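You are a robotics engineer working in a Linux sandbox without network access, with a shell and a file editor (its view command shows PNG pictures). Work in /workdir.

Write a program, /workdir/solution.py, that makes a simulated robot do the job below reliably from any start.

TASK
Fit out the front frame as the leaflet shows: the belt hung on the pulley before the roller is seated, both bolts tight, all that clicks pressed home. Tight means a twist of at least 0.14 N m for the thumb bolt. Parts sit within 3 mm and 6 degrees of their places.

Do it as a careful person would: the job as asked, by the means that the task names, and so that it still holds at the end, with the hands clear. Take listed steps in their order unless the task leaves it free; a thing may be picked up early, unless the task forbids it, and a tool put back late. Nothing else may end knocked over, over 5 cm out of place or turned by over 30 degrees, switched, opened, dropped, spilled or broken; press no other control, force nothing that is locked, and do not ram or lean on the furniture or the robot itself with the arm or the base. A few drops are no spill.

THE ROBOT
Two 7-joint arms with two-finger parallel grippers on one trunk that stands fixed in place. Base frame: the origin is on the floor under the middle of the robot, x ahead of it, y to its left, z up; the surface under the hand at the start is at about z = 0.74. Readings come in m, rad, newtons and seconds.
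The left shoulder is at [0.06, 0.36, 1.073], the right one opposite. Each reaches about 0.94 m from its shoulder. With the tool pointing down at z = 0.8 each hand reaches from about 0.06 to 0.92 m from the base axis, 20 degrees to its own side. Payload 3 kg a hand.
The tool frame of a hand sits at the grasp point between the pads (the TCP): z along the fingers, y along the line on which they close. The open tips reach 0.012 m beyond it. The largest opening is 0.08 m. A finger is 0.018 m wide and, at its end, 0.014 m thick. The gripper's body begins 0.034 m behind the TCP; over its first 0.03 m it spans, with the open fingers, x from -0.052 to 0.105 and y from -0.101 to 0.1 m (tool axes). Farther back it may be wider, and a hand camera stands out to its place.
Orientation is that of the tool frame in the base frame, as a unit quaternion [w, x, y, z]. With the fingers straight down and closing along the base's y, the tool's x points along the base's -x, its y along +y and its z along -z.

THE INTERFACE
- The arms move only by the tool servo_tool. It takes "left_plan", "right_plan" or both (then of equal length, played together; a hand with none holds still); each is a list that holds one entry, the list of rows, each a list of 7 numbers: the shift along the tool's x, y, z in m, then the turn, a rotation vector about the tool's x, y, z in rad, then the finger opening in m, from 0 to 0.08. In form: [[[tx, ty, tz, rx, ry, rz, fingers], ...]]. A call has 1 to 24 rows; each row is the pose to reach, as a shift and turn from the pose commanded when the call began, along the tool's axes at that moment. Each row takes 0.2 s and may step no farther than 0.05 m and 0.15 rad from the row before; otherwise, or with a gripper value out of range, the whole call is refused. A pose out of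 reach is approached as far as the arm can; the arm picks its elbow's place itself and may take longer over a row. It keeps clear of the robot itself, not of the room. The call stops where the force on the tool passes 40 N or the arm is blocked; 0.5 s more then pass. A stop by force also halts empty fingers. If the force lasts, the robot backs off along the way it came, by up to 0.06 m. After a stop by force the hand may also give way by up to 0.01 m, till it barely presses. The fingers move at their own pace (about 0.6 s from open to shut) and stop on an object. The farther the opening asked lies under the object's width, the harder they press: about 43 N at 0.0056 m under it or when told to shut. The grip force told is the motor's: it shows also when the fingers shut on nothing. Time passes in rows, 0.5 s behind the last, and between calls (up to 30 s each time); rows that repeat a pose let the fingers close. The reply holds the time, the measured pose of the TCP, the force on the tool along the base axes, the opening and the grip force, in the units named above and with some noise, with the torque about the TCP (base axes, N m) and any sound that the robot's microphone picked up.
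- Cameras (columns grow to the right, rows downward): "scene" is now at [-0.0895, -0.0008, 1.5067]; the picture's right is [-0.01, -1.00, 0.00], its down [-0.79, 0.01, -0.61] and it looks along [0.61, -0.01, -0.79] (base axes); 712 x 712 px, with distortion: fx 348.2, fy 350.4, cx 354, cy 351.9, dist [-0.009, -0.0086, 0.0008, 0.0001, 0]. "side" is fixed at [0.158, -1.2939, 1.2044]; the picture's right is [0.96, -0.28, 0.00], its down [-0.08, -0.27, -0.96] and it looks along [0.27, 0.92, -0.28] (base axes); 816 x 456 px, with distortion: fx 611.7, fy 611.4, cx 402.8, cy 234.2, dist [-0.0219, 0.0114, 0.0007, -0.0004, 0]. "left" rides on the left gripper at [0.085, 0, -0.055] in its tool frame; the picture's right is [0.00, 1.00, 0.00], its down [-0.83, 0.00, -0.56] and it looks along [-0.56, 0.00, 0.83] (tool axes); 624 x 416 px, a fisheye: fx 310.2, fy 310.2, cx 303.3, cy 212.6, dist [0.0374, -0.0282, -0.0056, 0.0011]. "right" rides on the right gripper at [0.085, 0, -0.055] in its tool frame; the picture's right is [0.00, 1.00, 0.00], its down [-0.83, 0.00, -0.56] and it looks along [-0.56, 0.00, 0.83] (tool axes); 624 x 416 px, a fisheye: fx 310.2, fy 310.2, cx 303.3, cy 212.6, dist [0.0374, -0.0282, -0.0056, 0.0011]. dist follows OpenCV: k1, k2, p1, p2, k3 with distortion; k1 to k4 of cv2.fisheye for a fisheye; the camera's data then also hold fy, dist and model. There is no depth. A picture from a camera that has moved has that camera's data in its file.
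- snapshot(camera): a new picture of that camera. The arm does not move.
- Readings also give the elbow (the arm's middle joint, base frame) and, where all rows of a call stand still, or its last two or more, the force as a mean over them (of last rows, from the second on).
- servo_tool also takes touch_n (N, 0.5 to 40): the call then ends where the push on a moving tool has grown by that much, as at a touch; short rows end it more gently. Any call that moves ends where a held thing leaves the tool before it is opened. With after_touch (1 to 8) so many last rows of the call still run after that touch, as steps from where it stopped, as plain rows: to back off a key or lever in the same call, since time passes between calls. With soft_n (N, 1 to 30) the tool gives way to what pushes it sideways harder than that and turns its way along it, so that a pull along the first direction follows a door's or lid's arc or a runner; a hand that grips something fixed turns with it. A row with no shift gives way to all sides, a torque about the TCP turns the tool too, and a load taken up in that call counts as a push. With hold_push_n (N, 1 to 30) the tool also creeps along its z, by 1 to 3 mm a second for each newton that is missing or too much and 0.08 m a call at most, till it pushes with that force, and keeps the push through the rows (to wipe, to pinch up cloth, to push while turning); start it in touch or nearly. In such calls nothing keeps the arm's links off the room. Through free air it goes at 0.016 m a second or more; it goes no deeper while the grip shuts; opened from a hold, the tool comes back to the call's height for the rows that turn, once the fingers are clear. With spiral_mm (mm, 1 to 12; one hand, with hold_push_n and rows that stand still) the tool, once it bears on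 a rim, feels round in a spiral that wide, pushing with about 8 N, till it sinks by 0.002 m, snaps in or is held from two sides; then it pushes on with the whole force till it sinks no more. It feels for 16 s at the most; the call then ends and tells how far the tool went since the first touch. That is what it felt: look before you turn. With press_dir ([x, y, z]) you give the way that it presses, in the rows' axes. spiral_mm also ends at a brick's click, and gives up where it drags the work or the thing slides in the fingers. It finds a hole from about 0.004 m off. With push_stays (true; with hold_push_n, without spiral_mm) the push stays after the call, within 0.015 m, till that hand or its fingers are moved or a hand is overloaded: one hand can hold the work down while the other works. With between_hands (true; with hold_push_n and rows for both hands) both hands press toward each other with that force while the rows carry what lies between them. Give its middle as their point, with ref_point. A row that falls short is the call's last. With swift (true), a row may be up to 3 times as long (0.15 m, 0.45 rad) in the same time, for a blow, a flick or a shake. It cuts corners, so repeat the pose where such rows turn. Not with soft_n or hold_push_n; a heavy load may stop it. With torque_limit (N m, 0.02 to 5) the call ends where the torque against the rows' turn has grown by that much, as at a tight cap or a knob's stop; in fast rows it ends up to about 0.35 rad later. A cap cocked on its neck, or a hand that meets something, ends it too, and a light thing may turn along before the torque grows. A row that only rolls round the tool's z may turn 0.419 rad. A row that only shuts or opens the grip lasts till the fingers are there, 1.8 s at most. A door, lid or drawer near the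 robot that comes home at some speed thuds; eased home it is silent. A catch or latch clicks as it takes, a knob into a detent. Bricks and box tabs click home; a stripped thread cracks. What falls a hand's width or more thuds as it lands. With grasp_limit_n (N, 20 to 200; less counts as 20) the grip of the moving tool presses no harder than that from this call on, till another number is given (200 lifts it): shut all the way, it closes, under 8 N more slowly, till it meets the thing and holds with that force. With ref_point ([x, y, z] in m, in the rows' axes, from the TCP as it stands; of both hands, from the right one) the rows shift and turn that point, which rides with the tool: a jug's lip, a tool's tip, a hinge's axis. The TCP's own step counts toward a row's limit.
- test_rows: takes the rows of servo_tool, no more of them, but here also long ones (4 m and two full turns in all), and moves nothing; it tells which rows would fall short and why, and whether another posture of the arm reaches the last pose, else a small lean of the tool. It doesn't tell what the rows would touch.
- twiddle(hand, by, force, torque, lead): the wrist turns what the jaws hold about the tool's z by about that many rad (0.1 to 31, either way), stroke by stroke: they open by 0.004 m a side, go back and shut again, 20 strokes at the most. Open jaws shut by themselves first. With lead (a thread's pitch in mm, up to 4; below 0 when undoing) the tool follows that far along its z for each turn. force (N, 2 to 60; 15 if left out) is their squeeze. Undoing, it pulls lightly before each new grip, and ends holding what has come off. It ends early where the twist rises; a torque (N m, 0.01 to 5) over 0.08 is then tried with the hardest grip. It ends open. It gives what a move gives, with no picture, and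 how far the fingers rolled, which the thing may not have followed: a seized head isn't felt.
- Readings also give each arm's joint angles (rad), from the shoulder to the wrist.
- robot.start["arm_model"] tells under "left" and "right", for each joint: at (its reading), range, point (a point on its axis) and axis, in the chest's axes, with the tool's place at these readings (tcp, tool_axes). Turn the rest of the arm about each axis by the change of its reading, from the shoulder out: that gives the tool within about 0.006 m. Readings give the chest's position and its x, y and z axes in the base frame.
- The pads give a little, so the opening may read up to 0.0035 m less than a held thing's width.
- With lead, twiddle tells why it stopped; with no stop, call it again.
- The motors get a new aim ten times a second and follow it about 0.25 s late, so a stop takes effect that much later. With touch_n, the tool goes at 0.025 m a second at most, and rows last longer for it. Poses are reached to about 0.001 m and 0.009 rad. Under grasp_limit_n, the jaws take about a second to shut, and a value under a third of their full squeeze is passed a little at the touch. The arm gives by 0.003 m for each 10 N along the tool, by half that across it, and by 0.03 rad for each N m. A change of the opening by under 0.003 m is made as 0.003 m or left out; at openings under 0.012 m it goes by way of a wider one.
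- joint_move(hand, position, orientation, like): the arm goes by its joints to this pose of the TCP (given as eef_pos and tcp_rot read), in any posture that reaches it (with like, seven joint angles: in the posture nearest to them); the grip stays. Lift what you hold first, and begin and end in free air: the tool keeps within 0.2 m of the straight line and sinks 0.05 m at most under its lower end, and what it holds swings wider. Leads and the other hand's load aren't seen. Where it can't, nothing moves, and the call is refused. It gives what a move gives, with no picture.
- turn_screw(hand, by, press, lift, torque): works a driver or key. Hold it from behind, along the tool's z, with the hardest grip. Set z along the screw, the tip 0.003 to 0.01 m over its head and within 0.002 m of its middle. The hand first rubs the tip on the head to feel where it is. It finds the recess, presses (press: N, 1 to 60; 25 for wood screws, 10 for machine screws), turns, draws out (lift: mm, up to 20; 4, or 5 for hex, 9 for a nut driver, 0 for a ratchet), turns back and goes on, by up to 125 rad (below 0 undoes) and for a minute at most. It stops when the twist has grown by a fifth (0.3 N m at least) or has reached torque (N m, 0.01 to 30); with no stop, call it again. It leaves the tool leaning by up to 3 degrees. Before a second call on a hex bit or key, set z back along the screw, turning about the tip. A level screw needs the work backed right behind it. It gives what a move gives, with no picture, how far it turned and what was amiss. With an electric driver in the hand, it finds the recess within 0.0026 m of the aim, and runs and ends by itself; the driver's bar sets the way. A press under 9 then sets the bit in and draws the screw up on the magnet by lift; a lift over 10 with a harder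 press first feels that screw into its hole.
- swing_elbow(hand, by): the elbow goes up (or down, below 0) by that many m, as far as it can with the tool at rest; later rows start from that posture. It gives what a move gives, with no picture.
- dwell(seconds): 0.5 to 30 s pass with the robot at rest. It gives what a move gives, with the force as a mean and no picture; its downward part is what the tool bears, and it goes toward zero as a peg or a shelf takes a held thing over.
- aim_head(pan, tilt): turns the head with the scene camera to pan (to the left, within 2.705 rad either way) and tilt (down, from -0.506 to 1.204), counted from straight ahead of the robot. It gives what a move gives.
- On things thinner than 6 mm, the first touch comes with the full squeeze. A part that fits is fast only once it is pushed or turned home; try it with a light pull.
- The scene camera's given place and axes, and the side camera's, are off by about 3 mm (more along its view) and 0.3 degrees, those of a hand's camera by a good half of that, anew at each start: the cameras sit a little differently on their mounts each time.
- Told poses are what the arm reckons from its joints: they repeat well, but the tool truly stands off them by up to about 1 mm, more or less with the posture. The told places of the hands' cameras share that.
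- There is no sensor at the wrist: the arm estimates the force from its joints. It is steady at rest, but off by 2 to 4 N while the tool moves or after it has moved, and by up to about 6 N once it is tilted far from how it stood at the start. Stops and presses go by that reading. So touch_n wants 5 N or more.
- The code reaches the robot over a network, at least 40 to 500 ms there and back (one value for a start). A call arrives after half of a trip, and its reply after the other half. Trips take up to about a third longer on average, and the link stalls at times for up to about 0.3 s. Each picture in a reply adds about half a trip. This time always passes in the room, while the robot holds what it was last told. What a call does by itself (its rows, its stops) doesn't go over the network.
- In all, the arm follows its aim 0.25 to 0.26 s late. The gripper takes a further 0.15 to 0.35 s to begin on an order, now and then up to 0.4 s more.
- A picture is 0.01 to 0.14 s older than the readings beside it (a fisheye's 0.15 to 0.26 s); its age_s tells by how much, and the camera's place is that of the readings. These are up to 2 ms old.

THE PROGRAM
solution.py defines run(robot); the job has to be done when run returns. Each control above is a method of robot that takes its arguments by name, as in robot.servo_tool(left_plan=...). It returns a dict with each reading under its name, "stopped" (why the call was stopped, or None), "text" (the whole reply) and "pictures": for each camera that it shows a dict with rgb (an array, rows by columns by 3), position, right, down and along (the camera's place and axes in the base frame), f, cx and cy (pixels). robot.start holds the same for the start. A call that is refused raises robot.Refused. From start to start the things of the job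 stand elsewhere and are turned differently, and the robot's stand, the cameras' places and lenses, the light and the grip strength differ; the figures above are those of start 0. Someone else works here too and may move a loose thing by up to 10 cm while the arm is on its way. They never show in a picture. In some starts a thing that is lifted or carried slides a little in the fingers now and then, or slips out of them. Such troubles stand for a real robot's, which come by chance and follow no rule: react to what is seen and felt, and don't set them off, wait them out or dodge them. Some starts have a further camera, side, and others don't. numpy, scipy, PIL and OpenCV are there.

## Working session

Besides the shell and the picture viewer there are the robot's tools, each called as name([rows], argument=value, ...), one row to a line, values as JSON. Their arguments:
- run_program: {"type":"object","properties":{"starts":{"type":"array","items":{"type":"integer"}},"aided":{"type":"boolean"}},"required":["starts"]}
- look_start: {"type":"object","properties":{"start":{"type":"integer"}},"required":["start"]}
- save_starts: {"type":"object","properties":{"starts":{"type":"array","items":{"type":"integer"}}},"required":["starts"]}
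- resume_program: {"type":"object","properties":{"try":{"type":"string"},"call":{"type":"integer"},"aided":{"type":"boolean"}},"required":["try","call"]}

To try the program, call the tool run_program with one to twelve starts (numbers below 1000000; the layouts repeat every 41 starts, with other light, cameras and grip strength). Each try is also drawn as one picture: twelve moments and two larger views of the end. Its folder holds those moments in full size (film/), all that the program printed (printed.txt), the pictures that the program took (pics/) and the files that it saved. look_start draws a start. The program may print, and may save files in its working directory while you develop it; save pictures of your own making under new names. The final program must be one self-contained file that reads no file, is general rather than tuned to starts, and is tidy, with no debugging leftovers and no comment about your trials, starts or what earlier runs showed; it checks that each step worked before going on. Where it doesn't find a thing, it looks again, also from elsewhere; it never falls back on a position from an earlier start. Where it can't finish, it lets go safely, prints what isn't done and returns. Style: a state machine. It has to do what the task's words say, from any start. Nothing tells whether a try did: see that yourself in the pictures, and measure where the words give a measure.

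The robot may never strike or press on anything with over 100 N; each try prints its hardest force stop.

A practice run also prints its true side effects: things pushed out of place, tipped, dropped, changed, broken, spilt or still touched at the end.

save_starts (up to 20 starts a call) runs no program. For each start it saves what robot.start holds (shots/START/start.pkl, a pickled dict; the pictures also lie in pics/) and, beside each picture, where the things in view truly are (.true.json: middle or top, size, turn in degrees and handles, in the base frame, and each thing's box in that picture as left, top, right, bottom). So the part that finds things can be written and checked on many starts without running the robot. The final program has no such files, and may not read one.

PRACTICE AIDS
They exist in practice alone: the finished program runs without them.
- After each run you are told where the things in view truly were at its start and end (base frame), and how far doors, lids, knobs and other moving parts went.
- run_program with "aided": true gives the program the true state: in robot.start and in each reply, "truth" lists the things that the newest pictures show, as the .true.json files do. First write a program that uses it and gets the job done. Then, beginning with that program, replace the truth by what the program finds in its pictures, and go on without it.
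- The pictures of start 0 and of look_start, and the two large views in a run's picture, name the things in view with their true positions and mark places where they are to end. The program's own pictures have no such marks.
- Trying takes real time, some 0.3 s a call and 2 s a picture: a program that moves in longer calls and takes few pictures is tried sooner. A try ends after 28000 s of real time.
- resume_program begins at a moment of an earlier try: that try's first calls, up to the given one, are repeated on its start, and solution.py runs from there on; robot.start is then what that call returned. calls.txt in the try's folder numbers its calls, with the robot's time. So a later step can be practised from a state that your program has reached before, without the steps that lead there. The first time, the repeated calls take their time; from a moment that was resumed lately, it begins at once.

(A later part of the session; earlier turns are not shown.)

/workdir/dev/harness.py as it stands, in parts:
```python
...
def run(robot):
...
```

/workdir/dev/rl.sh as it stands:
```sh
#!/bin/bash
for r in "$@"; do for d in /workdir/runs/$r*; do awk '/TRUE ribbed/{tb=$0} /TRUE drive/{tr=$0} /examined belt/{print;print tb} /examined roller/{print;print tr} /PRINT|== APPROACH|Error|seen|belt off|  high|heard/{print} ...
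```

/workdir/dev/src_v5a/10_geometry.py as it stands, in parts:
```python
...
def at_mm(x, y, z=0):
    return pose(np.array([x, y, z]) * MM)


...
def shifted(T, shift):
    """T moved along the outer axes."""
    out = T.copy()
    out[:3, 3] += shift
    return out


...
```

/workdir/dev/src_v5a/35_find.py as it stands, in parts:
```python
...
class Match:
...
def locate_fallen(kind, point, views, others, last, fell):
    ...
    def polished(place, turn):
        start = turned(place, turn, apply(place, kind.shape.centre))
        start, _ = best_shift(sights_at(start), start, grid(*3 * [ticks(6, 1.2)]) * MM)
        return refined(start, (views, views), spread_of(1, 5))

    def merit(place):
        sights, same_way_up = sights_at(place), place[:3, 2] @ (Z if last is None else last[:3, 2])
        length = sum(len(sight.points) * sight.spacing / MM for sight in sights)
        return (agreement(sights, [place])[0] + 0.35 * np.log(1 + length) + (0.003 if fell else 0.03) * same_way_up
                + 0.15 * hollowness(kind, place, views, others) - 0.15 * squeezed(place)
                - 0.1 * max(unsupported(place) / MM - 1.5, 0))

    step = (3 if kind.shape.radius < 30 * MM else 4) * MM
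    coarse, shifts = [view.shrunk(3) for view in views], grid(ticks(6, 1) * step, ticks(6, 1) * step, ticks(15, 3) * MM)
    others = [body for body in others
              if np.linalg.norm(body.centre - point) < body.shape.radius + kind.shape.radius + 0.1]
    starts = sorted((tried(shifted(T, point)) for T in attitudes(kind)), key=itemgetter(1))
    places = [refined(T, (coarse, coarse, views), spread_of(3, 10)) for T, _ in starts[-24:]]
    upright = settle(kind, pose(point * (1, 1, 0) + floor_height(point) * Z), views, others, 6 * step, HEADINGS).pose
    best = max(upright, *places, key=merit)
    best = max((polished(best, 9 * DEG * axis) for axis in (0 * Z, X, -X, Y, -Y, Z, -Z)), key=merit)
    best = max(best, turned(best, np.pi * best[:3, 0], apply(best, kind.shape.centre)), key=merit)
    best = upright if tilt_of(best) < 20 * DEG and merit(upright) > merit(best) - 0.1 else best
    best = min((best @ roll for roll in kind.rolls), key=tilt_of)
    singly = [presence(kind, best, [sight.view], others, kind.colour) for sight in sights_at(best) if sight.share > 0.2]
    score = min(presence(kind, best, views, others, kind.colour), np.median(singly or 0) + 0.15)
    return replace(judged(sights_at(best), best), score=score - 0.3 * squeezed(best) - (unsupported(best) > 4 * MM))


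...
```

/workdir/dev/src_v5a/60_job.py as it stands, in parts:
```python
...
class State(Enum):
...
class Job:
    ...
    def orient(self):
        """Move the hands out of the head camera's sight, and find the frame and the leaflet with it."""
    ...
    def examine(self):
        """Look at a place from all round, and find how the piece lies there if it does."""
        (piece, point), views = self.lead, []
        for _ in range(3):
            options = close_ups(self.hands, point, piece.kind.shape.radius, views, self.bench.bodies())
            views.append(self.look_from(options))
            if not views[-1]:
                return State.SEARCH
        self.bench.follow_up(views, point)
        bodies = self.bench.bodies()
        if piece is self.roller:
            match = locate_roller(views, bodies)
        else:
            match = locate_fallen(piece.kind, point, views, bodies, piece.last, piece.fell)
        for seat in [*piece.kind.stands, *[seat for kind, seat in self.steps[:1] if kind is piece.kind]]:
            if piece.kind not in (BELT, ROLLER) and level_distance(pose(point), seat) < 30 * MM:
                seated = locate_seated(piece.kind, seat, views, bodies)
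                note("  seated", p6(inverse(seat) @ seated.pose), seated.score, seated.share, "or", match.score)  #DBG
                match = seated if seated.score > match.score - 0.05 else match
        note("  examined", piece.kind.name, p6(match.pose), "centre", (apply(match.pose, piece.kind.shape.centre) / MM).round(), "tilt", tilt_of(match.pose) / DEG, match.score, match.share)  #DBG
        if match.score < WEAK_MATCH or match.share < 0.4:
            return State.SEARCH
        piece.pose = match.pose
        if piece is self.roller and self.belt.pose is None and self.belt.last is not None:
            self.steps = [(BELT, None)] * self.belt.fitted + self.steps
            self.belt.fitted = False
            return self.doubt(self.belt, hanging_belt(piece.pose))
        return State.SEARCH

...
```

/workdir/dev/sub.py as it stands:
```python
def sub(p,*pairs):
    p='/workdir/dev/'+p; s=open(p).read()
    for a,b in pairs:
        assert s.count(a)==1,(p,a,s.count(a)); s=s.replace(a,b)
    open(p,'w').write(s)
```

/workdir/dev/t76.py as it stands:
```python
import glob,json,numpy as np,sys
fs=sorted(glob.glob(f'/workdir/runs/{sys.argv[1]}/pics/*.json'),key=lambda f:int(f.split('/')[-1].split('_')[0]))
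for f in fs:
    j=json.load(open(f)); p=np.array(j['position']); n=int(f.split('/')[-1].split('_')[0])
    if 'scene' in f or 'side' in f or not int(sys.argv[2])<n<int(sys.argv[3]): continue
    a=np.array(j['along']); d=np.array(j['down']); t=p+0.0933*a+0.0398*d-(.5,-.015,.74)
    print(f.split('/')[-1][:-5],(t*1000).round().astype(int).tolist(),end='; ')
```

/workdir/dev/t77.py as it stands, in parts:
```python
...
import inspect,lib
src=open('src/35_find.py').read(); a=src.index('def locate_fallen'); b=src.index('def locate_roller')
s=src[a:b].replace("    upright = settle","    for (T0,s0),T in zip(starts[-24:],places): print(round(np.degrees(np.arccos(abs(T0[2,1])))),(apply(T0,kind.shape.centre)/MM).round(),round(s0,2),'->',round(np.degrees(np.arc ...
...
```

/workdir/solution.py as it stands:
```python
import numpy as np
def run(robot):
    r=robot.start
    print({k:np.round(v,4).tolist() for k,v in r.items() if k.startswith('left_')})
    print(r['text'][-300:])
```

resume_program(try="046_start72", call=216)

```text
start 72: the program ran to its end; ended at 592 s after 0 calls; force stops 0; side effects: ff wheel0 is still touched; picture: runs/048_start72/film.png
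truly, at the start (base frame, m): drive roller middle [0.313, -0.015, 0.813], turned -90.0 degrees; ribbed belt middle [0.333, -0.374, 0.744], turned -92.0 degrees; frame wheel middle [0.44, 0.39, 0.769], turned -90.0 degrees; motor pad middle [0.728, 0.381, 0.749], turned -88.0 degrees; frame wheel middle [0.44, -0.42, 0.769], turned -90.0 degrees; motor pad middle [0.63, -0.426, 0.749], turned -83.0 degrees; finned power module middle [0.305, 0.349, 0.755], turned -90.0 degrees; capacitor middle [0.371, 0.402, 0.758], turned -87.0 degrees; cord grommet middle [0.348, 0.236, 0.751], turned -20.0 degrees; wheel hood middle [0.445, 0.292, 0.754], turned -99.0 degrees; deck cushion middle [0.526, 0.335, 0.747], turned -107.0 degrees; corner bumper middle [0.671, 0.295, 0.75], turned -88.0 degrees; thumb bolt middle [0.525, 0.39, 0.763], turned -90.0 degrees; wheel hood middle [0.46, -0.305, 0.754], turned -49.0 degrees; deck cushion middle [0.584, -0.352, 0.747], turned -107.0 degrees; corner bumper middle [0.678, -0.3, 0.75], turned -77.0 degrees
truly, at the end (base frame, m): drive roller middle [0.313, -0.015, 0.813], turned -90.0 degrees; ribbed belt middle [0.333, -0.374, 0.744], turned -92.0 degrees; frame wheel middle [0.44, 0.39, 0.794], turned -89.0 degrees; motor pad middle [0.548, -0.125, 0.783], turned -86.0 degrees; frame wheel middle [0.44, -0.42, 0.769], turned -90.0 degrees; motor pad middle [0.548, -0.055, 0.783], turned -71.0 degrees; finned power module middle [0.542, 0.116, 0.789], turned -90.0 degrees; capacitor middle [0.543, 0.015, 0.792], turned 167.0 degrees; cord grommet middle [0.6, -0.015, 0.809], turned 90.0 degrees; wheel hood middle [0.445, 0.292, 0.754], turned -99.0 degrees; deck cushion middle [0.526, 0.335, 0.747], turned -107.0 degrees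; corner bumper middle [0.671, 0.295, 0.75], turned -88.0 degrees; thumb bolt middle [0.525, 0.39, 0.763], turned -90.0 degrees; wheel hood middle [0.46, -0.305, 0.754], turned -49.0 degrees; deck cushion middle [0.584, -0.352, 0.747], turned -107.0 degrees; corner bumper middle [0.678, -0.3, 0.75], turned -77.0 degrees
{'left_eef_pos': [0.4405, 0.3887, 0.8215], 'left_tcp_rot': [0.002, -0.001, 1.0, -0.001], 'left_wrist_force': [0.9, 0.8, -2.3], 'left_mean force': [0.68, 0.89, -2.34], 'left_wrist_torque': [-0.08, 0.01, 0.15], 'left_width': 0.0168, 'left_finger_force': 27.1, 'left_joint angles': [0.15, 0.108, -0.202, 2.779, 0.096, 0.257, -0.143], 'left_elbow': [0.176, 0.359, 1.378]}
28, -0.045, 1.239, -0.527]
right_elbow: [0.09, -0.393, 1.397]
left joints allow a turn about the tool's z of: [3.665, -2.967]
chest position: [-0.0002, 0.0001, 1.0731]
chest axes: [[1.0, 0.0, 0.0], [0.0, 1.0, 0.0], [0.0, 0.0, 1.0]]
head pan, tilt: [-0.009, 0.981]
stops so far: 1, the hardest at 40 N
```

```bash
cd /workdir/dev; cat t45.py; grep -n -A16 "^def gripper" src/20_models.py; grep -n -A14 "^def frame_side" src/20_models.py
```

```text
from drops import *
from multiprocessing import Pool
PALE=Paint((1,1,1),0.5,3)
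def exam_cases(pats,names):
    for run in sorted(os.path.basename(d) for p in pats for d in glob.glob(f'/workdir/runs/{p}*')):
        n=0; L=[]; tr=[]
        for l in open(rundir(run)+'/log.txt'):
            if l.startswith('   #'):
                n=int(l.split()[0][1:])
                if 'snapshot' in l: L.append(n)
            if l.startswith('  examined') and any(k in l for k in names): yield run,tuple(L[-3:]),float(l.split()[-2])
def one(c):
    run,ns,old=c; job,vs=load_case(run,ns); p,pt=job.lead; job.bench.follow_up(vs,pt); B=job.bench.bodies(); kind=p.kind
    f=locate_fallen(kind,pt,vs,B,p.last,p.fell); t=true_pose(job,kind,f.pose); cen=apply(f.pose,kind.shape.centre)
    P=apply(f.pose,.7*kind.shape.painted.skin+.3*kind.shape.painted.centre); pale=[v.sample(v.paint(PALE),v.project(P[v.shows(P,B)])).mean() for v in vs]
    S=sights_of(Body(kind.shape,f.pose),[v.without(B,MM,5) for v in vs],B)
    return f'{run[1:3]}/{run[9:]}#{ns[-1]} old {old:.2f} new {f.score:.2f} {[round(float(s.scores(f.pose[None])[0]),1) for s in S]} pale {np.round(pale,2)} at {(cen/MM).round()} tilt {tilt_of(f.pose)/DEG:.0f}'+(f' TRUE off {np.linalg.norm(t[0]-cen)/MM:.0f} tilt {t[2]}' if t and np.linalg.norm(t[0]-pt)<.05 else '')
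if __name__=='__main__':
    with Pool(2) as p:
        for r in p.imap(one,list(exam_cases(sys.argv[1].split(','),sys.argv[2].split(',')))): print(r,flush=True)
222:def gripper(opening_mm):
223-    """The fingers and the rest of the hand, in the tool's axes."""
224-    w = opening_mm / 2
225-    steps = [(9, 0, 14.5, (-6, 12)), (9.5, 7, 19, (-12, -6)), (10, 10, 25, (-20, -12)), (11, 10, 28, (-34, -20))]
226-    fingers = [Solid((-x, x), (s * (w + inner), s * (w + outer)), z) for x, inner, outer, z in steps for s in SIDES]
227-    return Shape(*fingers), Shape(
228-        Solid((-21, 21), (-102, 102), (-100, -34)), Solid((-52, -21), (-17, 17), (-80, -44)),
229-        Solid((72, 110), (-14, 14), (-84, -46)), Solid((21, 80), (-8, 8), (-100, -68)), post(90, (-170, -100)))
14:def frame_side(s):
15-    """One arm of the frame with its wheel bracket and the block that it stands on."""
16-    def y(a, b):
17-        return s * a, s * b
18-
19-    solids = [Solid((-117.5, 85), y(200, 220), (30, 70)), Solid((-111, 109), y(195.7, 223.8), (0, 30)),
20-              Solid((7, 12), y(220, 260), (30.5, 50)), Solid((68, 73), y(220, 260), (30.5, 50)),
21-              post(6.3, (70, 79), (-102, s * 210)), post(7, (70, 79), (100, s * 198)),
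22-              post(6.4, (70, 70), (-60, s * 210)), Solid((114.5, 117.5), y(110, 130), (0, 63)),
23-              Solid((117.5, 140), y(110, 130), (0, 5), sharp=False)]
24-    for cheek in y(226, 231), y(251, 256):
25-        solids += [Solid((12, 68), cheek, (30.5, 41)), Solid((12, 35.5), cheek, (41, 56)),
26-                   Solid((44.5, 68), cheek, (41, 56))]
27-    return solids + [block(4, 20, (70, 78), (x, s * 210), sharp=False) for x in (-69.5, -50.5)]
28-
```

```bash
cd /workdir/dev; export OMP_NUM_THREADS=1; k=$(ls ../runs/046_start72/pics | grep png | sort -n | awk -F_ '$1>0 && $1<=210' | wc -l); n=$(grep snapshot ../runs/046_start72/calls.txt | sed -n ${k}p | cut -d' ' -f1); sed -n "$n,$((n+8))p" ../runs/046_start72/calls.txt
cat > ed.py <<'E'
from sub import sub
sub('src/35_find.py',("""    best = max((polished(best, 9 * DEG * axis) for axis in (0 * Z, X, -X, Y, -Y, Z, -Z)), key=merit)
""","""    for _ in range(3):
        before, best = best, max((polished(best, 9 * DEG * axis) for axis in (0 * Z, X, -X, Y, -Y, Z, -Z)), key=merit)
        if merit(best) < merit(before) + 0.02:
            break
"""))
E
python ed.py; python t75.py
```

```text
174 473.1 s snapshot
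175 478.1 s servo_tool
176 480.6 s servo_tool
177 481.8 s servo_tool
178 488.8 s servo_tool
179 491.1 s servo_tool
180 491.3 s snapshot
181 493.7 s servo_tool
182 496.0 s servo_tool
[175.5   10.     0.     1.05  29.99  -3.91]
[218.09 262.15   6.65  67.34  28.    38.68] [234.82 245.39  14.67] 0.8122700280335119 1.0 True
[220.41 258.87  12.82  84.5   32.58  33.17] [237.18 240.33  13.3 ] 1.2797309198271147 1.0 True
38.66627765512004 ('left', 'wheel', array([237.9 , 249.58,  20.89, -35.06,  41.97,  72.3 ]), (np.float64(0.0), np.float64(0.0), np.float64(0.0)))
```

```bash
cd /workdir/dev; export OMP_NUM_THREADS=1; cp src_v5a/35_find.py src/; timeout 280 python t45.py 032,035,037,038,042,043 wheel > /tmp/w0.txt; cat > ed.py <<'E'
from sub import sub
sub('src/35_find.py',("""    best = max(upright, *places, key=merit)
    best = max((polished(best, 9 * DEG * axis) for axis in (0 * Z, X, -X, Y, -Y, Z, -Z)), key=merit)
""","""    likeliest = max(upright, *places, key=merit), starts[-1][0]
    best = max((polished(T, 9 * DEG * axis) for T in likeliest for axis in (0 * Z, X, -X, Y, -Y, Z, -Z)), key=merit)
"""))
E
python ed.py; python t75.py; timeout 250 python t45.py 032,035,037,038,042,043 wheel > /tmp/w1.txt; paste -d'|' <(sed -E 's/ old [-0-9.]+//; s/ \[[^]]*\] pale \[[^]]*\]//; s/ +/ /g' /tmp/w0.txt) <(sed -E 's/.* new//; s/ \[[^]]*\] pale \[[^]]*\]//; s/ +/ /g' /tmp/w1.txt)
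```

```text
[175.5   10.     0.     1.05  29.99  -3.91]
[216.68 227.49  14.08  47.75  90.98  95.8 ] [237.25 241.64  15.39] 0.9529769677237401 1.0 True
[222.49 260.47  12.51  85.23  27.69  28.49] [237.18 240.26  13.21] 1.3046081540979768 1.0 True
33.37191855313236 ('left', 'wheel', array([227.05, 241.28,  21.47, -29.85,  33.13,  76.86]), (np.float64(0.0), np.float64(0.0), np.float64(0.0)))
38/54#257 new 2.00 at [-60. 404. 29.] tilt 1 TRUE off 1 tilt 4| 2.03 at [-60. 404. 29.] tilt 1 TRUE off 1 tilt 4
```

resume_program(try="046_start72", call=176)

```text
start 72: the program ran to its end; ended at 481 s after 0 calls; force stops 0; side effects: ff switch is still touched; picture: runs/049_start72/film.png
truly, at the start (base frame, m): drive roller middle [0.313, -0.015, 0.813], turned -90.0 degrees; ribbed belt middle [0.333, -0.374, 0.744], turned -92.0 degrees; frame wheel middle [0.44, 0.39, 0.769], turned -90.0 degrees; motor pad middle [0.728, 0.381, 0.749], turned -88.0 degrees; frame wheel middle [0.44, -0.42, 0.769], turned -90.0 degrees; motor pad middle [0.63, -0.426, 0.749], turned -83.0 degrees; finned power module middle [0.305, 0.349, 0.755], turned -90.0 degrees; capacitor middle [0.371, 0.402, 0.758], turned -87.0 degrees; cord grommet middle [0.348, 0.236, 0.751], turned -20.0 degrees; wheel hood middle [0.445, 0.292, 0.754], turned -99.0 degrees; deck cushion middle [0.526, 0.335, 0.747], turned -107.0 degrees; corner bumper middle [0.671, 0.295, 0.75], turned -88.0 degrees; thumb bolt middle [0.525, 0.39, 0.763], turned -90.0 degrees; wheel hood middle [0.46, -0.305, 0.754], turned -49.0 degrees; deck cushion middle [0.584, -0.352, 0.747], turned -107.0 degrees; corner bumper middle [0.678, -0.3, 0.75], turned -77.0 degrees
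truly, at the end (base frame, m): drive roller middle [0.313, -0.015, 0.813], turned -90.0 degrees; ribbed belt middle [0.333, -0.374, 0.744], turned -92.0 degrees; frame wheel middle [0.44, 0.39, 0.769], turned -90.0 degrees; motor pad middle [0.548, -0.125, 0.783], turned -86.0 degrees; frame wheel middle [0.44, -0.42, 0.769], turned -90.0 degrees; motor pad middle [0.548, -0.055, 0.783], turned -71.0 degrees; finned power module middle [0.542, 0.116, 0.789], turned -90.0 degrees; capacitor middle [0.543, 0.015, 0.792], turned 167.0 degrees; cord grommet middle [0.6, -0.015, 0.809], turned 90.0 degrees; wheel hood middle [0.445, 0.292, 0.754], turned -99.0 degrees; deck cushion middle [0.526, 0.335, 0.747], turned -107.0 degrees; corner bumper middle [0.671, 0.295, 0.75], turned -88.0 degrees; thumb bolt middle [0.525, 0.39, 0.763], turned -90.0 degrees; wheel hood middle [0.46, -0.305, 0.754], turned -49.0 degrees; deck cushion middle [0.584, -0.352, 0.747], turned -107.0 degrees; corner bumper middle [0.678, -0.3, 0.75], turned -77.0 degrees
{'left_eef_pos': [0.3915, 0.1301, 0.7674], 'left_tcp_rot': [-0.172, 0.984, 0.025, -0.046], 'left_wrist_force': [0.3, 1.0, 6.9], 'left_mean force': [0.4, 0.98, 5.83], 'left_wrist_torque': [-0.17, 0.0, 0.38], 'left_width': 0.0162, 'left_finger_force': 27.1, 'left_joint angles': [0.532, 0.386, 0.106, 2.466, -0.44, 0.63, -2.056], 'left_elbow': [0.224, 0.254, 1.335]}
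s: [-0.251, -0.131, -0.297, 2.028, -0.045, 1.239, -0.527]
right_elbow: [0.09, -0.393, 1.397]
left joints allow a turn about the tool's z of: [1.92, -5.236]
chest position: [-0.0003, 0.0001, 1.0731]
chest axes: [[1.0, 0.0, 0.0001], [0.0, 1.0, 0.0], [-0.0001, 0.0, 1.0]]
head pan, tilt: [-0.009, 0.981]
```

resume_program(try="046_start72", call=177)

```text
start 72: the program ran to its end; ended at 482 s after 0 calls; force stops 1, the hardest at 40 N; side effects: ff switch is still touched; picture: runs/050_start72/film.png
truly, at the start (base frame, m): drive roller middle [0.313, -0.015, 0.813], turned -90.0 degrees; ribbed belt middle [0.333, -0.374, 0.744], turned -92.0 degrees; frame wheel middle [0.44, 0.39, 0.769], turned -90.0 degrees; motor pad middle [0.728, 0.381, 0.749], turned -88.0 degrees; frame wheel middle [0.44, -0.42, 0.769], turned -90.0 degrees; motor pad middle [0.63, -0.426, 0.749], turned -83.0 degrees; finned power module middle [0.305, 0.349, 0.755], turned -90.0 degrees; capacitor middle [0.371, 0.402, 0.758], turned -87.0 degrees; cord grommet middle [0.348, 0.236, 0.751], turned -20.0 degrees; wheel hood middle [0.445, 0.292, 0.754], turned -99.0 degrees; deck cushion middle [0.526, 0.335, 0.747], turned -107.0 degrees; corner bumper middle [0.671, 0.295, 0.75], turned -88.0 degrees; thumb bolt middle [0.525, 0.39, 0.763], turned -90.0 degrees; wheel hood middle [0.46, -0.305, 0.754], turned -49.0 degrees; deck cushion middle [0.584, -0.352, 0.747], turned -107.0 degrees; corner bumper middle [0.678, -0.3, 0.75], turned -77.0 degrees
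truly, at the end (base frame, m): drive roller middle [0.313, -0.015, 0.813], turned -90.0 degrees; ribbed belt middle [0.333, -0.374, 0.744], turned -92.0 degrees; frame wheel middle [0.44, 0.39, 0.769], turned -90.0 degrees; motor pad middle [0.548, -0.125, 0.783], turned -86.0 degrees; frame wheel middle [0.44, -0.42, 0.769], turned -90.0 degrees; motor pad middle [0.548, -0.055, 0.783], turned -71.0 degrees; finned power module middle [0.542, 0.116, 0.789], turned -90.0 degrees; capacitor middle [0.543, 0.015, 0.792], turned 167.0 degrees; cord grommet middle [0.6, -0.015, 0.809], turned 90.0 degrees; wheel hood middle [0.445, 0.292, 0.754], turned -99.0 degrees; deck cushion middle [0.526, 0.335, 0.747], turned -107.0 degrees; corner bumper middle [0.671, 0.295, 0.75], turned -88.0 degrees; thumb bolt middle [0.525, 0.39, 0.763], turned -90.0 degrees; wheel hood middle [0.46, -0.305, 0.754], turned -49.0 degrees; deck cushion middle [0.584, -0.352, 0.747], turned -107.0 degrees; corner bumper middle [0.678, -0.3, 0.75], turned -77.0 degrees
{'left_eef_pos': [0.3911, 0.1303, 0.7708], 'left_tcp_rot': [-0.172, 0.984, 0.024, -0.047], 'left_wrist_force': [0.7, 0.9, 2.6], 'left_wrist_torque': [-0.12, 0.06, 0.15], 'left_width': 0.0129, 'left_finger_force': 28.1, 'left_joint angles': [0.529, 0.375, 0.11, 2.47, -0.433, 0.637, -2.061], 'left_elbow': [0.2211, 0.255, 1.3367]}
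1.0731]
chest axes: [[1.0, 0.0, 0.0], [0.0, 1.0, 0.0], [0.0, 0.0, 1.0]]
head pan, tilt: [-0.009, 0.981]
stops so far: 1, the hardest at 40 N
stopped in row 2 (left hand): the force on the tool passed its limit at 40 N (the readings are from after the stop); the commanded pose is now the measured one
```

```bash
cd /workdir/dev; export OMP_NUM_THREADS=1; grep -c "  examined" ../runs/0[234]*/log.txt | awk -F'[/:]' '{split($3,a,"_"); s[a[1]]+=$5} END{for(k in s) printf "%s:%d ",k,s[k]}'; echo; grep -l "examined wheel" ../runs/0*/log.txt | cut -d/ -f3 | tr '\n' ' '; python t76.py 046_start89 490 600; grep -n -B3 -A3 "joint_move" ../runs/046_start89/calls.txt | head -0
```

```text
020:148 030:0 021:56 040:9 031:6 022:2 041:6 032:35 023:2 042:17 033:0 024:3 043:26 034:2 025:0 044:9 035:135 026:28 036:179 027:9 037:54 028:3 038:56 029:38 
019_start18 019_start3 020_start18 020_start5 036_start29 036_start30 036_start36 036_start37 038_start54 491_right [283, -464, 99]; 494_right [280, -441, 97]; 498_right [267, -462, 100]; 501_right [70, -366, 196]; 504_right [112, 96, 101]; 509_left [122, 154, 138]; 512_left [107, 82, 98]; 516_left [-71, 390, 195]; 520_right [-43, -394, 100]; 524_right [-22, -387, 97]; 528_right [-69, -386, 97]; 531_right [-59, -406, 128]; 538_right [41, 240, 101]; 550_right [-59, -405, 127]; 553_right [-130, -284, 164]; 556_right [70, -285, 164]; 559_right [-83, -114, 165]; 562_right [12, -78, 133]; 566_right [-2, -85, 131]; 569_right [9, -57, 130]; 574_left [68, 283, 163]; 577_left [-57, 257, 99]; 581_left [-1, 255, 139]; 584_left [-62, 277, 96]; 589_right [-70, -390, 195]; 593_left [42, 242, 98]; 597_left [57, 257, 96]; 
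```

```bash
cd /workdir/dev; export OMP_NUM_THREADS=1; timeout 270 python t45.py 036 wheel > /tmp/w1.txt; cp src/35_find.py /tmp/35_new.py; cp src_v5a/35_find.py src/; timeout 240 python t45.py 036 wheel > /tmp/w0.txt; cp /tmp/35_new.py src/35_find.py; paste -d'|' <(sed -E 's/ old [-0-9.]+//; s/ \[[^]]*\] pale \[[^]]*\]//; s/ +/ /g' /tmp/w0.txt) <(sed -E 's/.* new//; s/ \[[^]]*\] pale \[[^]]*\] at \[[^]]*\]//; s/ +/ /g' /tmp/w1.txt) | sed -E 's/tilt /t/g; s/TRUE off/T/g; s/ new//; s/\.( |\])/\1/g'
```

```text
36/29#461 1.76 at [ -4 289 15] t71 T 1 t76| 1.76 t71 T 1 t76
36/29#474 0.20 at [-94 248 23] t62| 0.20 t62
36/29#510 -0.01 at [-173 350 25] t0| -0.01 t0
36/29#523 0.27 at [ 95 -143 93] t26| 0.27 t26
36/29#536 -0.24 at [ 40 -114 37] t2| -0.24 t2
36/29#549 0.44 at [-183 -457 25] t0| 0.44 t0
36/29#564 0.22 at [129 -81 27] t41| 0.22 t41
36/29#598 1.91 at [ 36 -319 17] t62 T 1 t64| 1.91 t62 T 1 t64
36/29#629 1.65 at [ -4 288 15] t72 T 1 t76| 1.65 t72 T 1 t76
36/29#651 2.14 at [-60 396 30] t3 T 1 t64| 2.14 t3 T 1 t64
36/29#692 1.92 at [ -60 -405 29] t1 T 0 t1| 1.92 t1 T 0 t1
36/30#319 1.58 at [ 41 241 46] t3 T 1 t54| 1.58 t3 T 1 t54
36/30#350 0.40 at [ -66 -286 51] t36| 0.40 t36
36/30#363 0.21 at [ 41 -240 33] t28| -0.17 t24
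36/30#376 1.51 at [ 2 -354 14] t90 T 1 t90| 1.51 t90 T 1 t90
36/30#399 1.75 at [ 221 -417 15] t89 T 1 t90| 1.75 t89 T 1 t90
36/30#421 1.66 at [ 219 -417 14] t88 T 1 t90| 1.66 t88 T 1 t90
36/30#443 1.67 at [ -60 -406 30] t1 T 1 t176| 1.67 t1 T 1 t176
36/36#368 0.16 at [ 33 240 71] t9| 0.16 t9
36/36#383 0.28 at [ 46 258 21] t58| 0.28 t58
36/36#400 0.12 at [-155 367 36] t7| 0.13 t32
36/36#415 1.83 at [190 368 14] t89 T 1 t90| 1.83 t89 T 1 t90
36/36#437 1.68 at [273 375 15] t89 T 1 t90| 1.68 t89 T 1 t90
36/36#460 1.79 at [274 375 14] t90 T 1 t90| 1.78 t90 T 1 t90
36/36#482 1.68 at [274 375 14] t89 T 1 t90| 1.68 t89 T 1 t90
36/36#503 1.46 at [307 338 14] t88 T 1 t90| 1.46 t88 T 1 t90
36/36#525 1.59 at [306 339 14] t89 T 1 t90| 1.59 t89 T 1 t90
36/36#548 1.75 at [-60 405 29] t0 T 0 t21| 1.75 t1 T 0 t21
36/36#585 0.35 at [ -66 -408 15] t71 T 50 t161| 0.35 t71 T 50 t161
36/36#601 1.50 at [ -19 -399 25] t0 T 1 t161| 1.50 t0 T 1 t161
36/37#593 -0.92 at [-46 408 12] t66| -0.92 t66
36/37#623 0.32 at [-160 367 33] t60| 0.32 t60
36/37#637 0.04 at [ -72 -291 48] t8| 0.04 t8
36/37#654 0.23 at [ 302 -472 25] t0| 0.23 t0
36/37#668 0.25 at [126 60 25] t0| 0.25 t0
36/37#682 0.02 at [136 60 23] t33| 0.02 t33
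36/37#696 0.10 at [-105 -444 33] t4| 0.10 t4
36/37#712 0.14 at [ 140 -169 28] t81| 0.14 t81
36/37#759 1.57 at [ 99 -289 14] t89 T 0 t90| 1.57 t89 T 0 t90
36/37#785 0.21 at [-244 356 23] t52| 0.24 t53
36/37#801 0.01 at [ 123 -169 25] t7| 0.01 t7
36/37#821 0.10 at [-177 -457 35] t3| 0.10 t3
36/37#836 0.18 at [ 97 252 24] t41| 0.18 t41
36/37#860 1.77 at [ -60 -405 30] t1 T 1 t90| 1.76 t1 T 1 t90
36/37#892 0.27 at [-237 359 28] t57| 0.20 t52
36/37#920 0.14 at [ -39 -330 52] t30| 0.17 t37
36/37#932 0.37 at [ 134 -189 26] t30| 0.35 t30
36/37#960 0.24 at [ 302 -472 25] t0| 0.24 t0
36/37#973 0.37 at [ 91 -245 30] t34| 0.37 t34
36/37#992 0.18 at [-96 487 9] t43| 0.18 t43
36/37#1034 0.17 at [ 89 248 26] t62| 0.17 t62
36/37#1048 0.18 at [ -40 -330 50] t31| 0.18 t31
36/37#1062 0.24 at [ 343 -471 25] t0| 0.24 t0
36/37#1076 0.28 at [ 126 -157 23] t8| 0.30 t1
36/37#1109 0.23 at [-103 485 13] t34| 0.23 t34
36/37#1139 0.40 at [-164 377 28] t6| 0.40 t6
36/37#1171 0.25 at [ 338 -471 25] t0| 0.25 t0
36/37#1183 0.33 at [-150 -127 25] t0| 0.33 t0
36/37#1199 0.16 at [ 137 -163 24] t81| 0.12 t25
```

```bash
cd /workdir/dev; export OMP_NUM_THREADS=1; k=$(ls ../runs/046_start89/pics | grep png | sort -n | awk -F_ '$1>0 && $1<=665' | wc -l); grep snapshot ../runs/046_start89/calls.txt | sed -n ${k}p
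cat > exp12.py <<'E'
def experiment(job,state):
    pics={c:job.robot.r.snapshot(camera=c)['pictures'][c] for c in ('left','right')}
    job.readings['pictures']=pics
    job.readings.setdefault('arm_model',{n:{'point':[[0.06,0.36*s,0]]} for n,s in (('left',1),('right',-1))})
    job.orient(); b=job.bench; n=0
    while True:
        kind,seat=job.steps[0]; p=next(p for p in b.missing if p.kind is kind)
        n+=kind is WHEEL
        if n==2: p.last,p.fell=at_mm(60,270,120),True; break
        p.pose,p.fitted=seat,True; job.steps=job.steps[1:]
    b.roller.pose=shifted(CRADLE,-46*MM*Y)
    job.run(State.SEARCH)
E
python build.py stop=hood CAP=450 exp12.py
```

```text
608 1624.5 s snapshot
2673 lines
```

resume_program(try="046_start89", call=608, aided=true)

```text
start 89: the program ran to its end; ended at 2070 s after 166 calls; force stops 1, the hardest at 40 N; side effects: none; picture: runs/051_start89/film.png
truly, at the start (base frame, m): drive roller middle [0.313, -0.015, 0.813], turned -90.0 degrees; ribbed belt middle [0.324, -0.406, 0.744], turned -90.0 degrees; frame wheel middle [0.44, 0.39, 0.769], turned -90.0 degrees; motor pad middle [0.598, 0.353, 0.749], turned -112.0 degrees; frame wheel middle [0.44, -0.42, 0.769], turned -90.0 degrees; motor pad middle [0.64, -0.356, 0.749], turned -78.0 degrees; finned power module middle [0.313, 0.348, 0.755], turned -81.0 degrees; capacitor middle [0.377, 0.415, 0.758], turned -86.0 degrees; cord grommet middle [0.334, 0.198, 0.751], turned -11.0 degrees; wheel hood middle [0.455, 0.266, 0.754], turned -94.0 degrees; deck cushion middle [0.593, 0.255, 0.747], turned -69.0 degrees; corner bumper middle [0.679, 0.279, 0.75], turned -66.0 degrees; thumb bolt middle [0.525, 0.39, 0.763], turned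 -90.0 degrees; wheel hood middle [0.449, -0.359, 0.754], turned -100.0 degrees; deck cushion middle [0.533, -0.325, 0.747], turned -111.0 degrees; corner bumper middle [0.467, -0.293, 0.75], turned -119.0 degrees
truly, at the end (base frame, m): drive roller middle [0.313, -0.061, 0.813], turned -90.0 degrees; ribbed belt middle [0.324, -0.406, 0.744], turned -90.0 degrees; frame wheel middle [0.54, -0.256, 0.785], turned -90.0 degrees; motor pad middle [0.548, -0.125, 0.783], turned -92.0 degrees; frame wheel middle [0.539, 0.226, 0.785], turned -90.0 degrees; motor pad middle [0.548, -0.055, 0.783], turned -65.0 degrees; finned power module middle [0.542, 0.116, 0.789], turned -90.0 degrees; capacitor middle [0.542, 0.015, 0.792], turned -177.0 degrees; cord grommet middle [0.6, -0.015, 0.809], turned -90.0 degrees; wheel hood middle [0.455, 0.266, 0.754], turned -94.0 degrees; deck cushion middle [0.593, 0.255, 0.747], turned -69.0 degrees; corner bumper middle [0.703, 0.284, 0.75], turned -41.0 degrees; thumb bolt middle [0.525, 0.39, 0.763], turned -90.0 degrees; wheel hood middle [0.449, -0.359, 0.754], turned -100.0 degrees; deck cushion middle [0.533, -0.325, 0.747], turned -111.0 degrees; corner bumper middle [0.467, -0.293, 0.75], turned -119.0 degrees
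[164] stopped as set
calls 164 clock 2070.3 wall 410 cpu 104
```

```bash
cd /workdir/dev; grep -E "examined|APPROACH|PRINT|ADVANCE" ../runs/051*/log.txt | sed -E 's/ cpu [0-9]+ wall [0-9]+//; s/\.0\b//g; s/, /,/g' | cut -c1-170
```

```text
  examined wheel [99,258.4,2.2,30.5,-54,-111.3] centre [ 82. 269.  18.] tilt 51.79 0.64 0.93
  examined wheel [127.4,182.6,7.1,6.5,3.1,89.4] centre [130. 182.  32.] tilt 6.50 0.35 1.00
  examined wheel [107.8,270.9,2.3,62.2,-38.1,-53.7] centre [ 87. 260.  11.] tilt 69.76 -0.34 0.91
  examined wheel [76.1,137.2,43.3,14.3,-12.7,-93.9] centre [ 69. 137.  67.] tilt 17.07 0.03 0.99
  examined wheel [212.8,234.7,13.8,60.8,79.3,80.8] centre [237. 241.  14.] tilt 88.92 1.17 1.00
== APPROACH wheel after #90 try 1 | left cost 30.69 piece [212.8,234.7,13.8,60.8,79.3,80.8] hold [-1.6,6.5,25,37.9,-104.1,-104.1] open 80.00 way 4 aside
== APPROACH wheel after #94 try 2 | left cost 32.50 piece [212.3,238.8,13.8,66.2,71.9,73.3] hold [0,3.9,29.6,-97.5,97.5,45.5] open 80.00 way 4 aside
== APPROACH wheel after #97 try 3 | left cost 34.24 piece [213.2,234.6,13.8,60.8,79.3,80.8] hold [0,5.8,18.1,-104.1,104.1,37.9] open 61.58 way 4 aside
== APPROACH wheel after #100 try 4 | left cost 33.26 piece [212.7,237.7,13.8,64.9,73.8,75.2] hold [4.2,-4.2,25,84.9,35.2,35.2] open 80.00 way 4 aside
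  examined wheel [309.7,339.3,13.5,-83.7,35.7,-36.3] centre [328. 357.  14.] tilt 89.00 1.21 1.00
== APPROACH wheel after #123 try 5 | left cost 11.67 piece [309.7,339.3,13.5,-83.7,35.7,-36.3] hold [-0,-9.3,33.1,27.4,-27.4,86.9] open 61.58 way 2 aside
  examined wheel [-59,404.4,4.1,3,-1.2,-179.1] centre [-60. 405.  29.] tilt 2.08 1.76 1.00
== APPROACH wheel after #147 try 6 | left cost 2.62 piece [-59,404.4,4.1,3,-1.2,-179.1] hold [0.5,0,54.4,0,10,0] open 30.00 way 2 
== ADVANCE wheel after #164 try 6
PRINT stopped as set
```

```bash
cd /workdir/dev; python build.py final; cp -r src src_v5b; cp ../solution.py final_v3.py; awk 'length>120' ../solution.py; grep -n -E "DBG|note\(|dbg|mark\(|open\(|truth" ../solution.py; diff final_v2.py final_v3.py
```

```text
2520 lines
395c395,397
< LEAFLET_STAND = Shape(Solid((-7, 150), (-218, 218), (-5, 310)))
---
> # The hands keep off all of the leaning leaflet but the low nooks under its sides, into which a part can roll.
> LEAFLET_STAND = Shape(Solid((-7, 8), (-218, 218), (-5, 310)), Solid((-7, 150), (-218, 218), (120, 310)),
>                       Solid((-7, 150), (-150, 150), (-5, 310)))
1098,1099c1100,1101
<     best = max(upright, *places, key=merit)
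<     best = max((polished(best, 9 * DEG * axis) for axis in (0 * Z, X, -X, Y, -Y, Z, -Z)), key=merit)
---
>     likeliest = max(upright, *places, key=merit), starts[-1][0]
>     best = max((polished(T, 9 * DEG * axis) for T in likeliest for axis in (0 * Z, X, -X, Y, -Y, Z, -Z)), key=merit)
```

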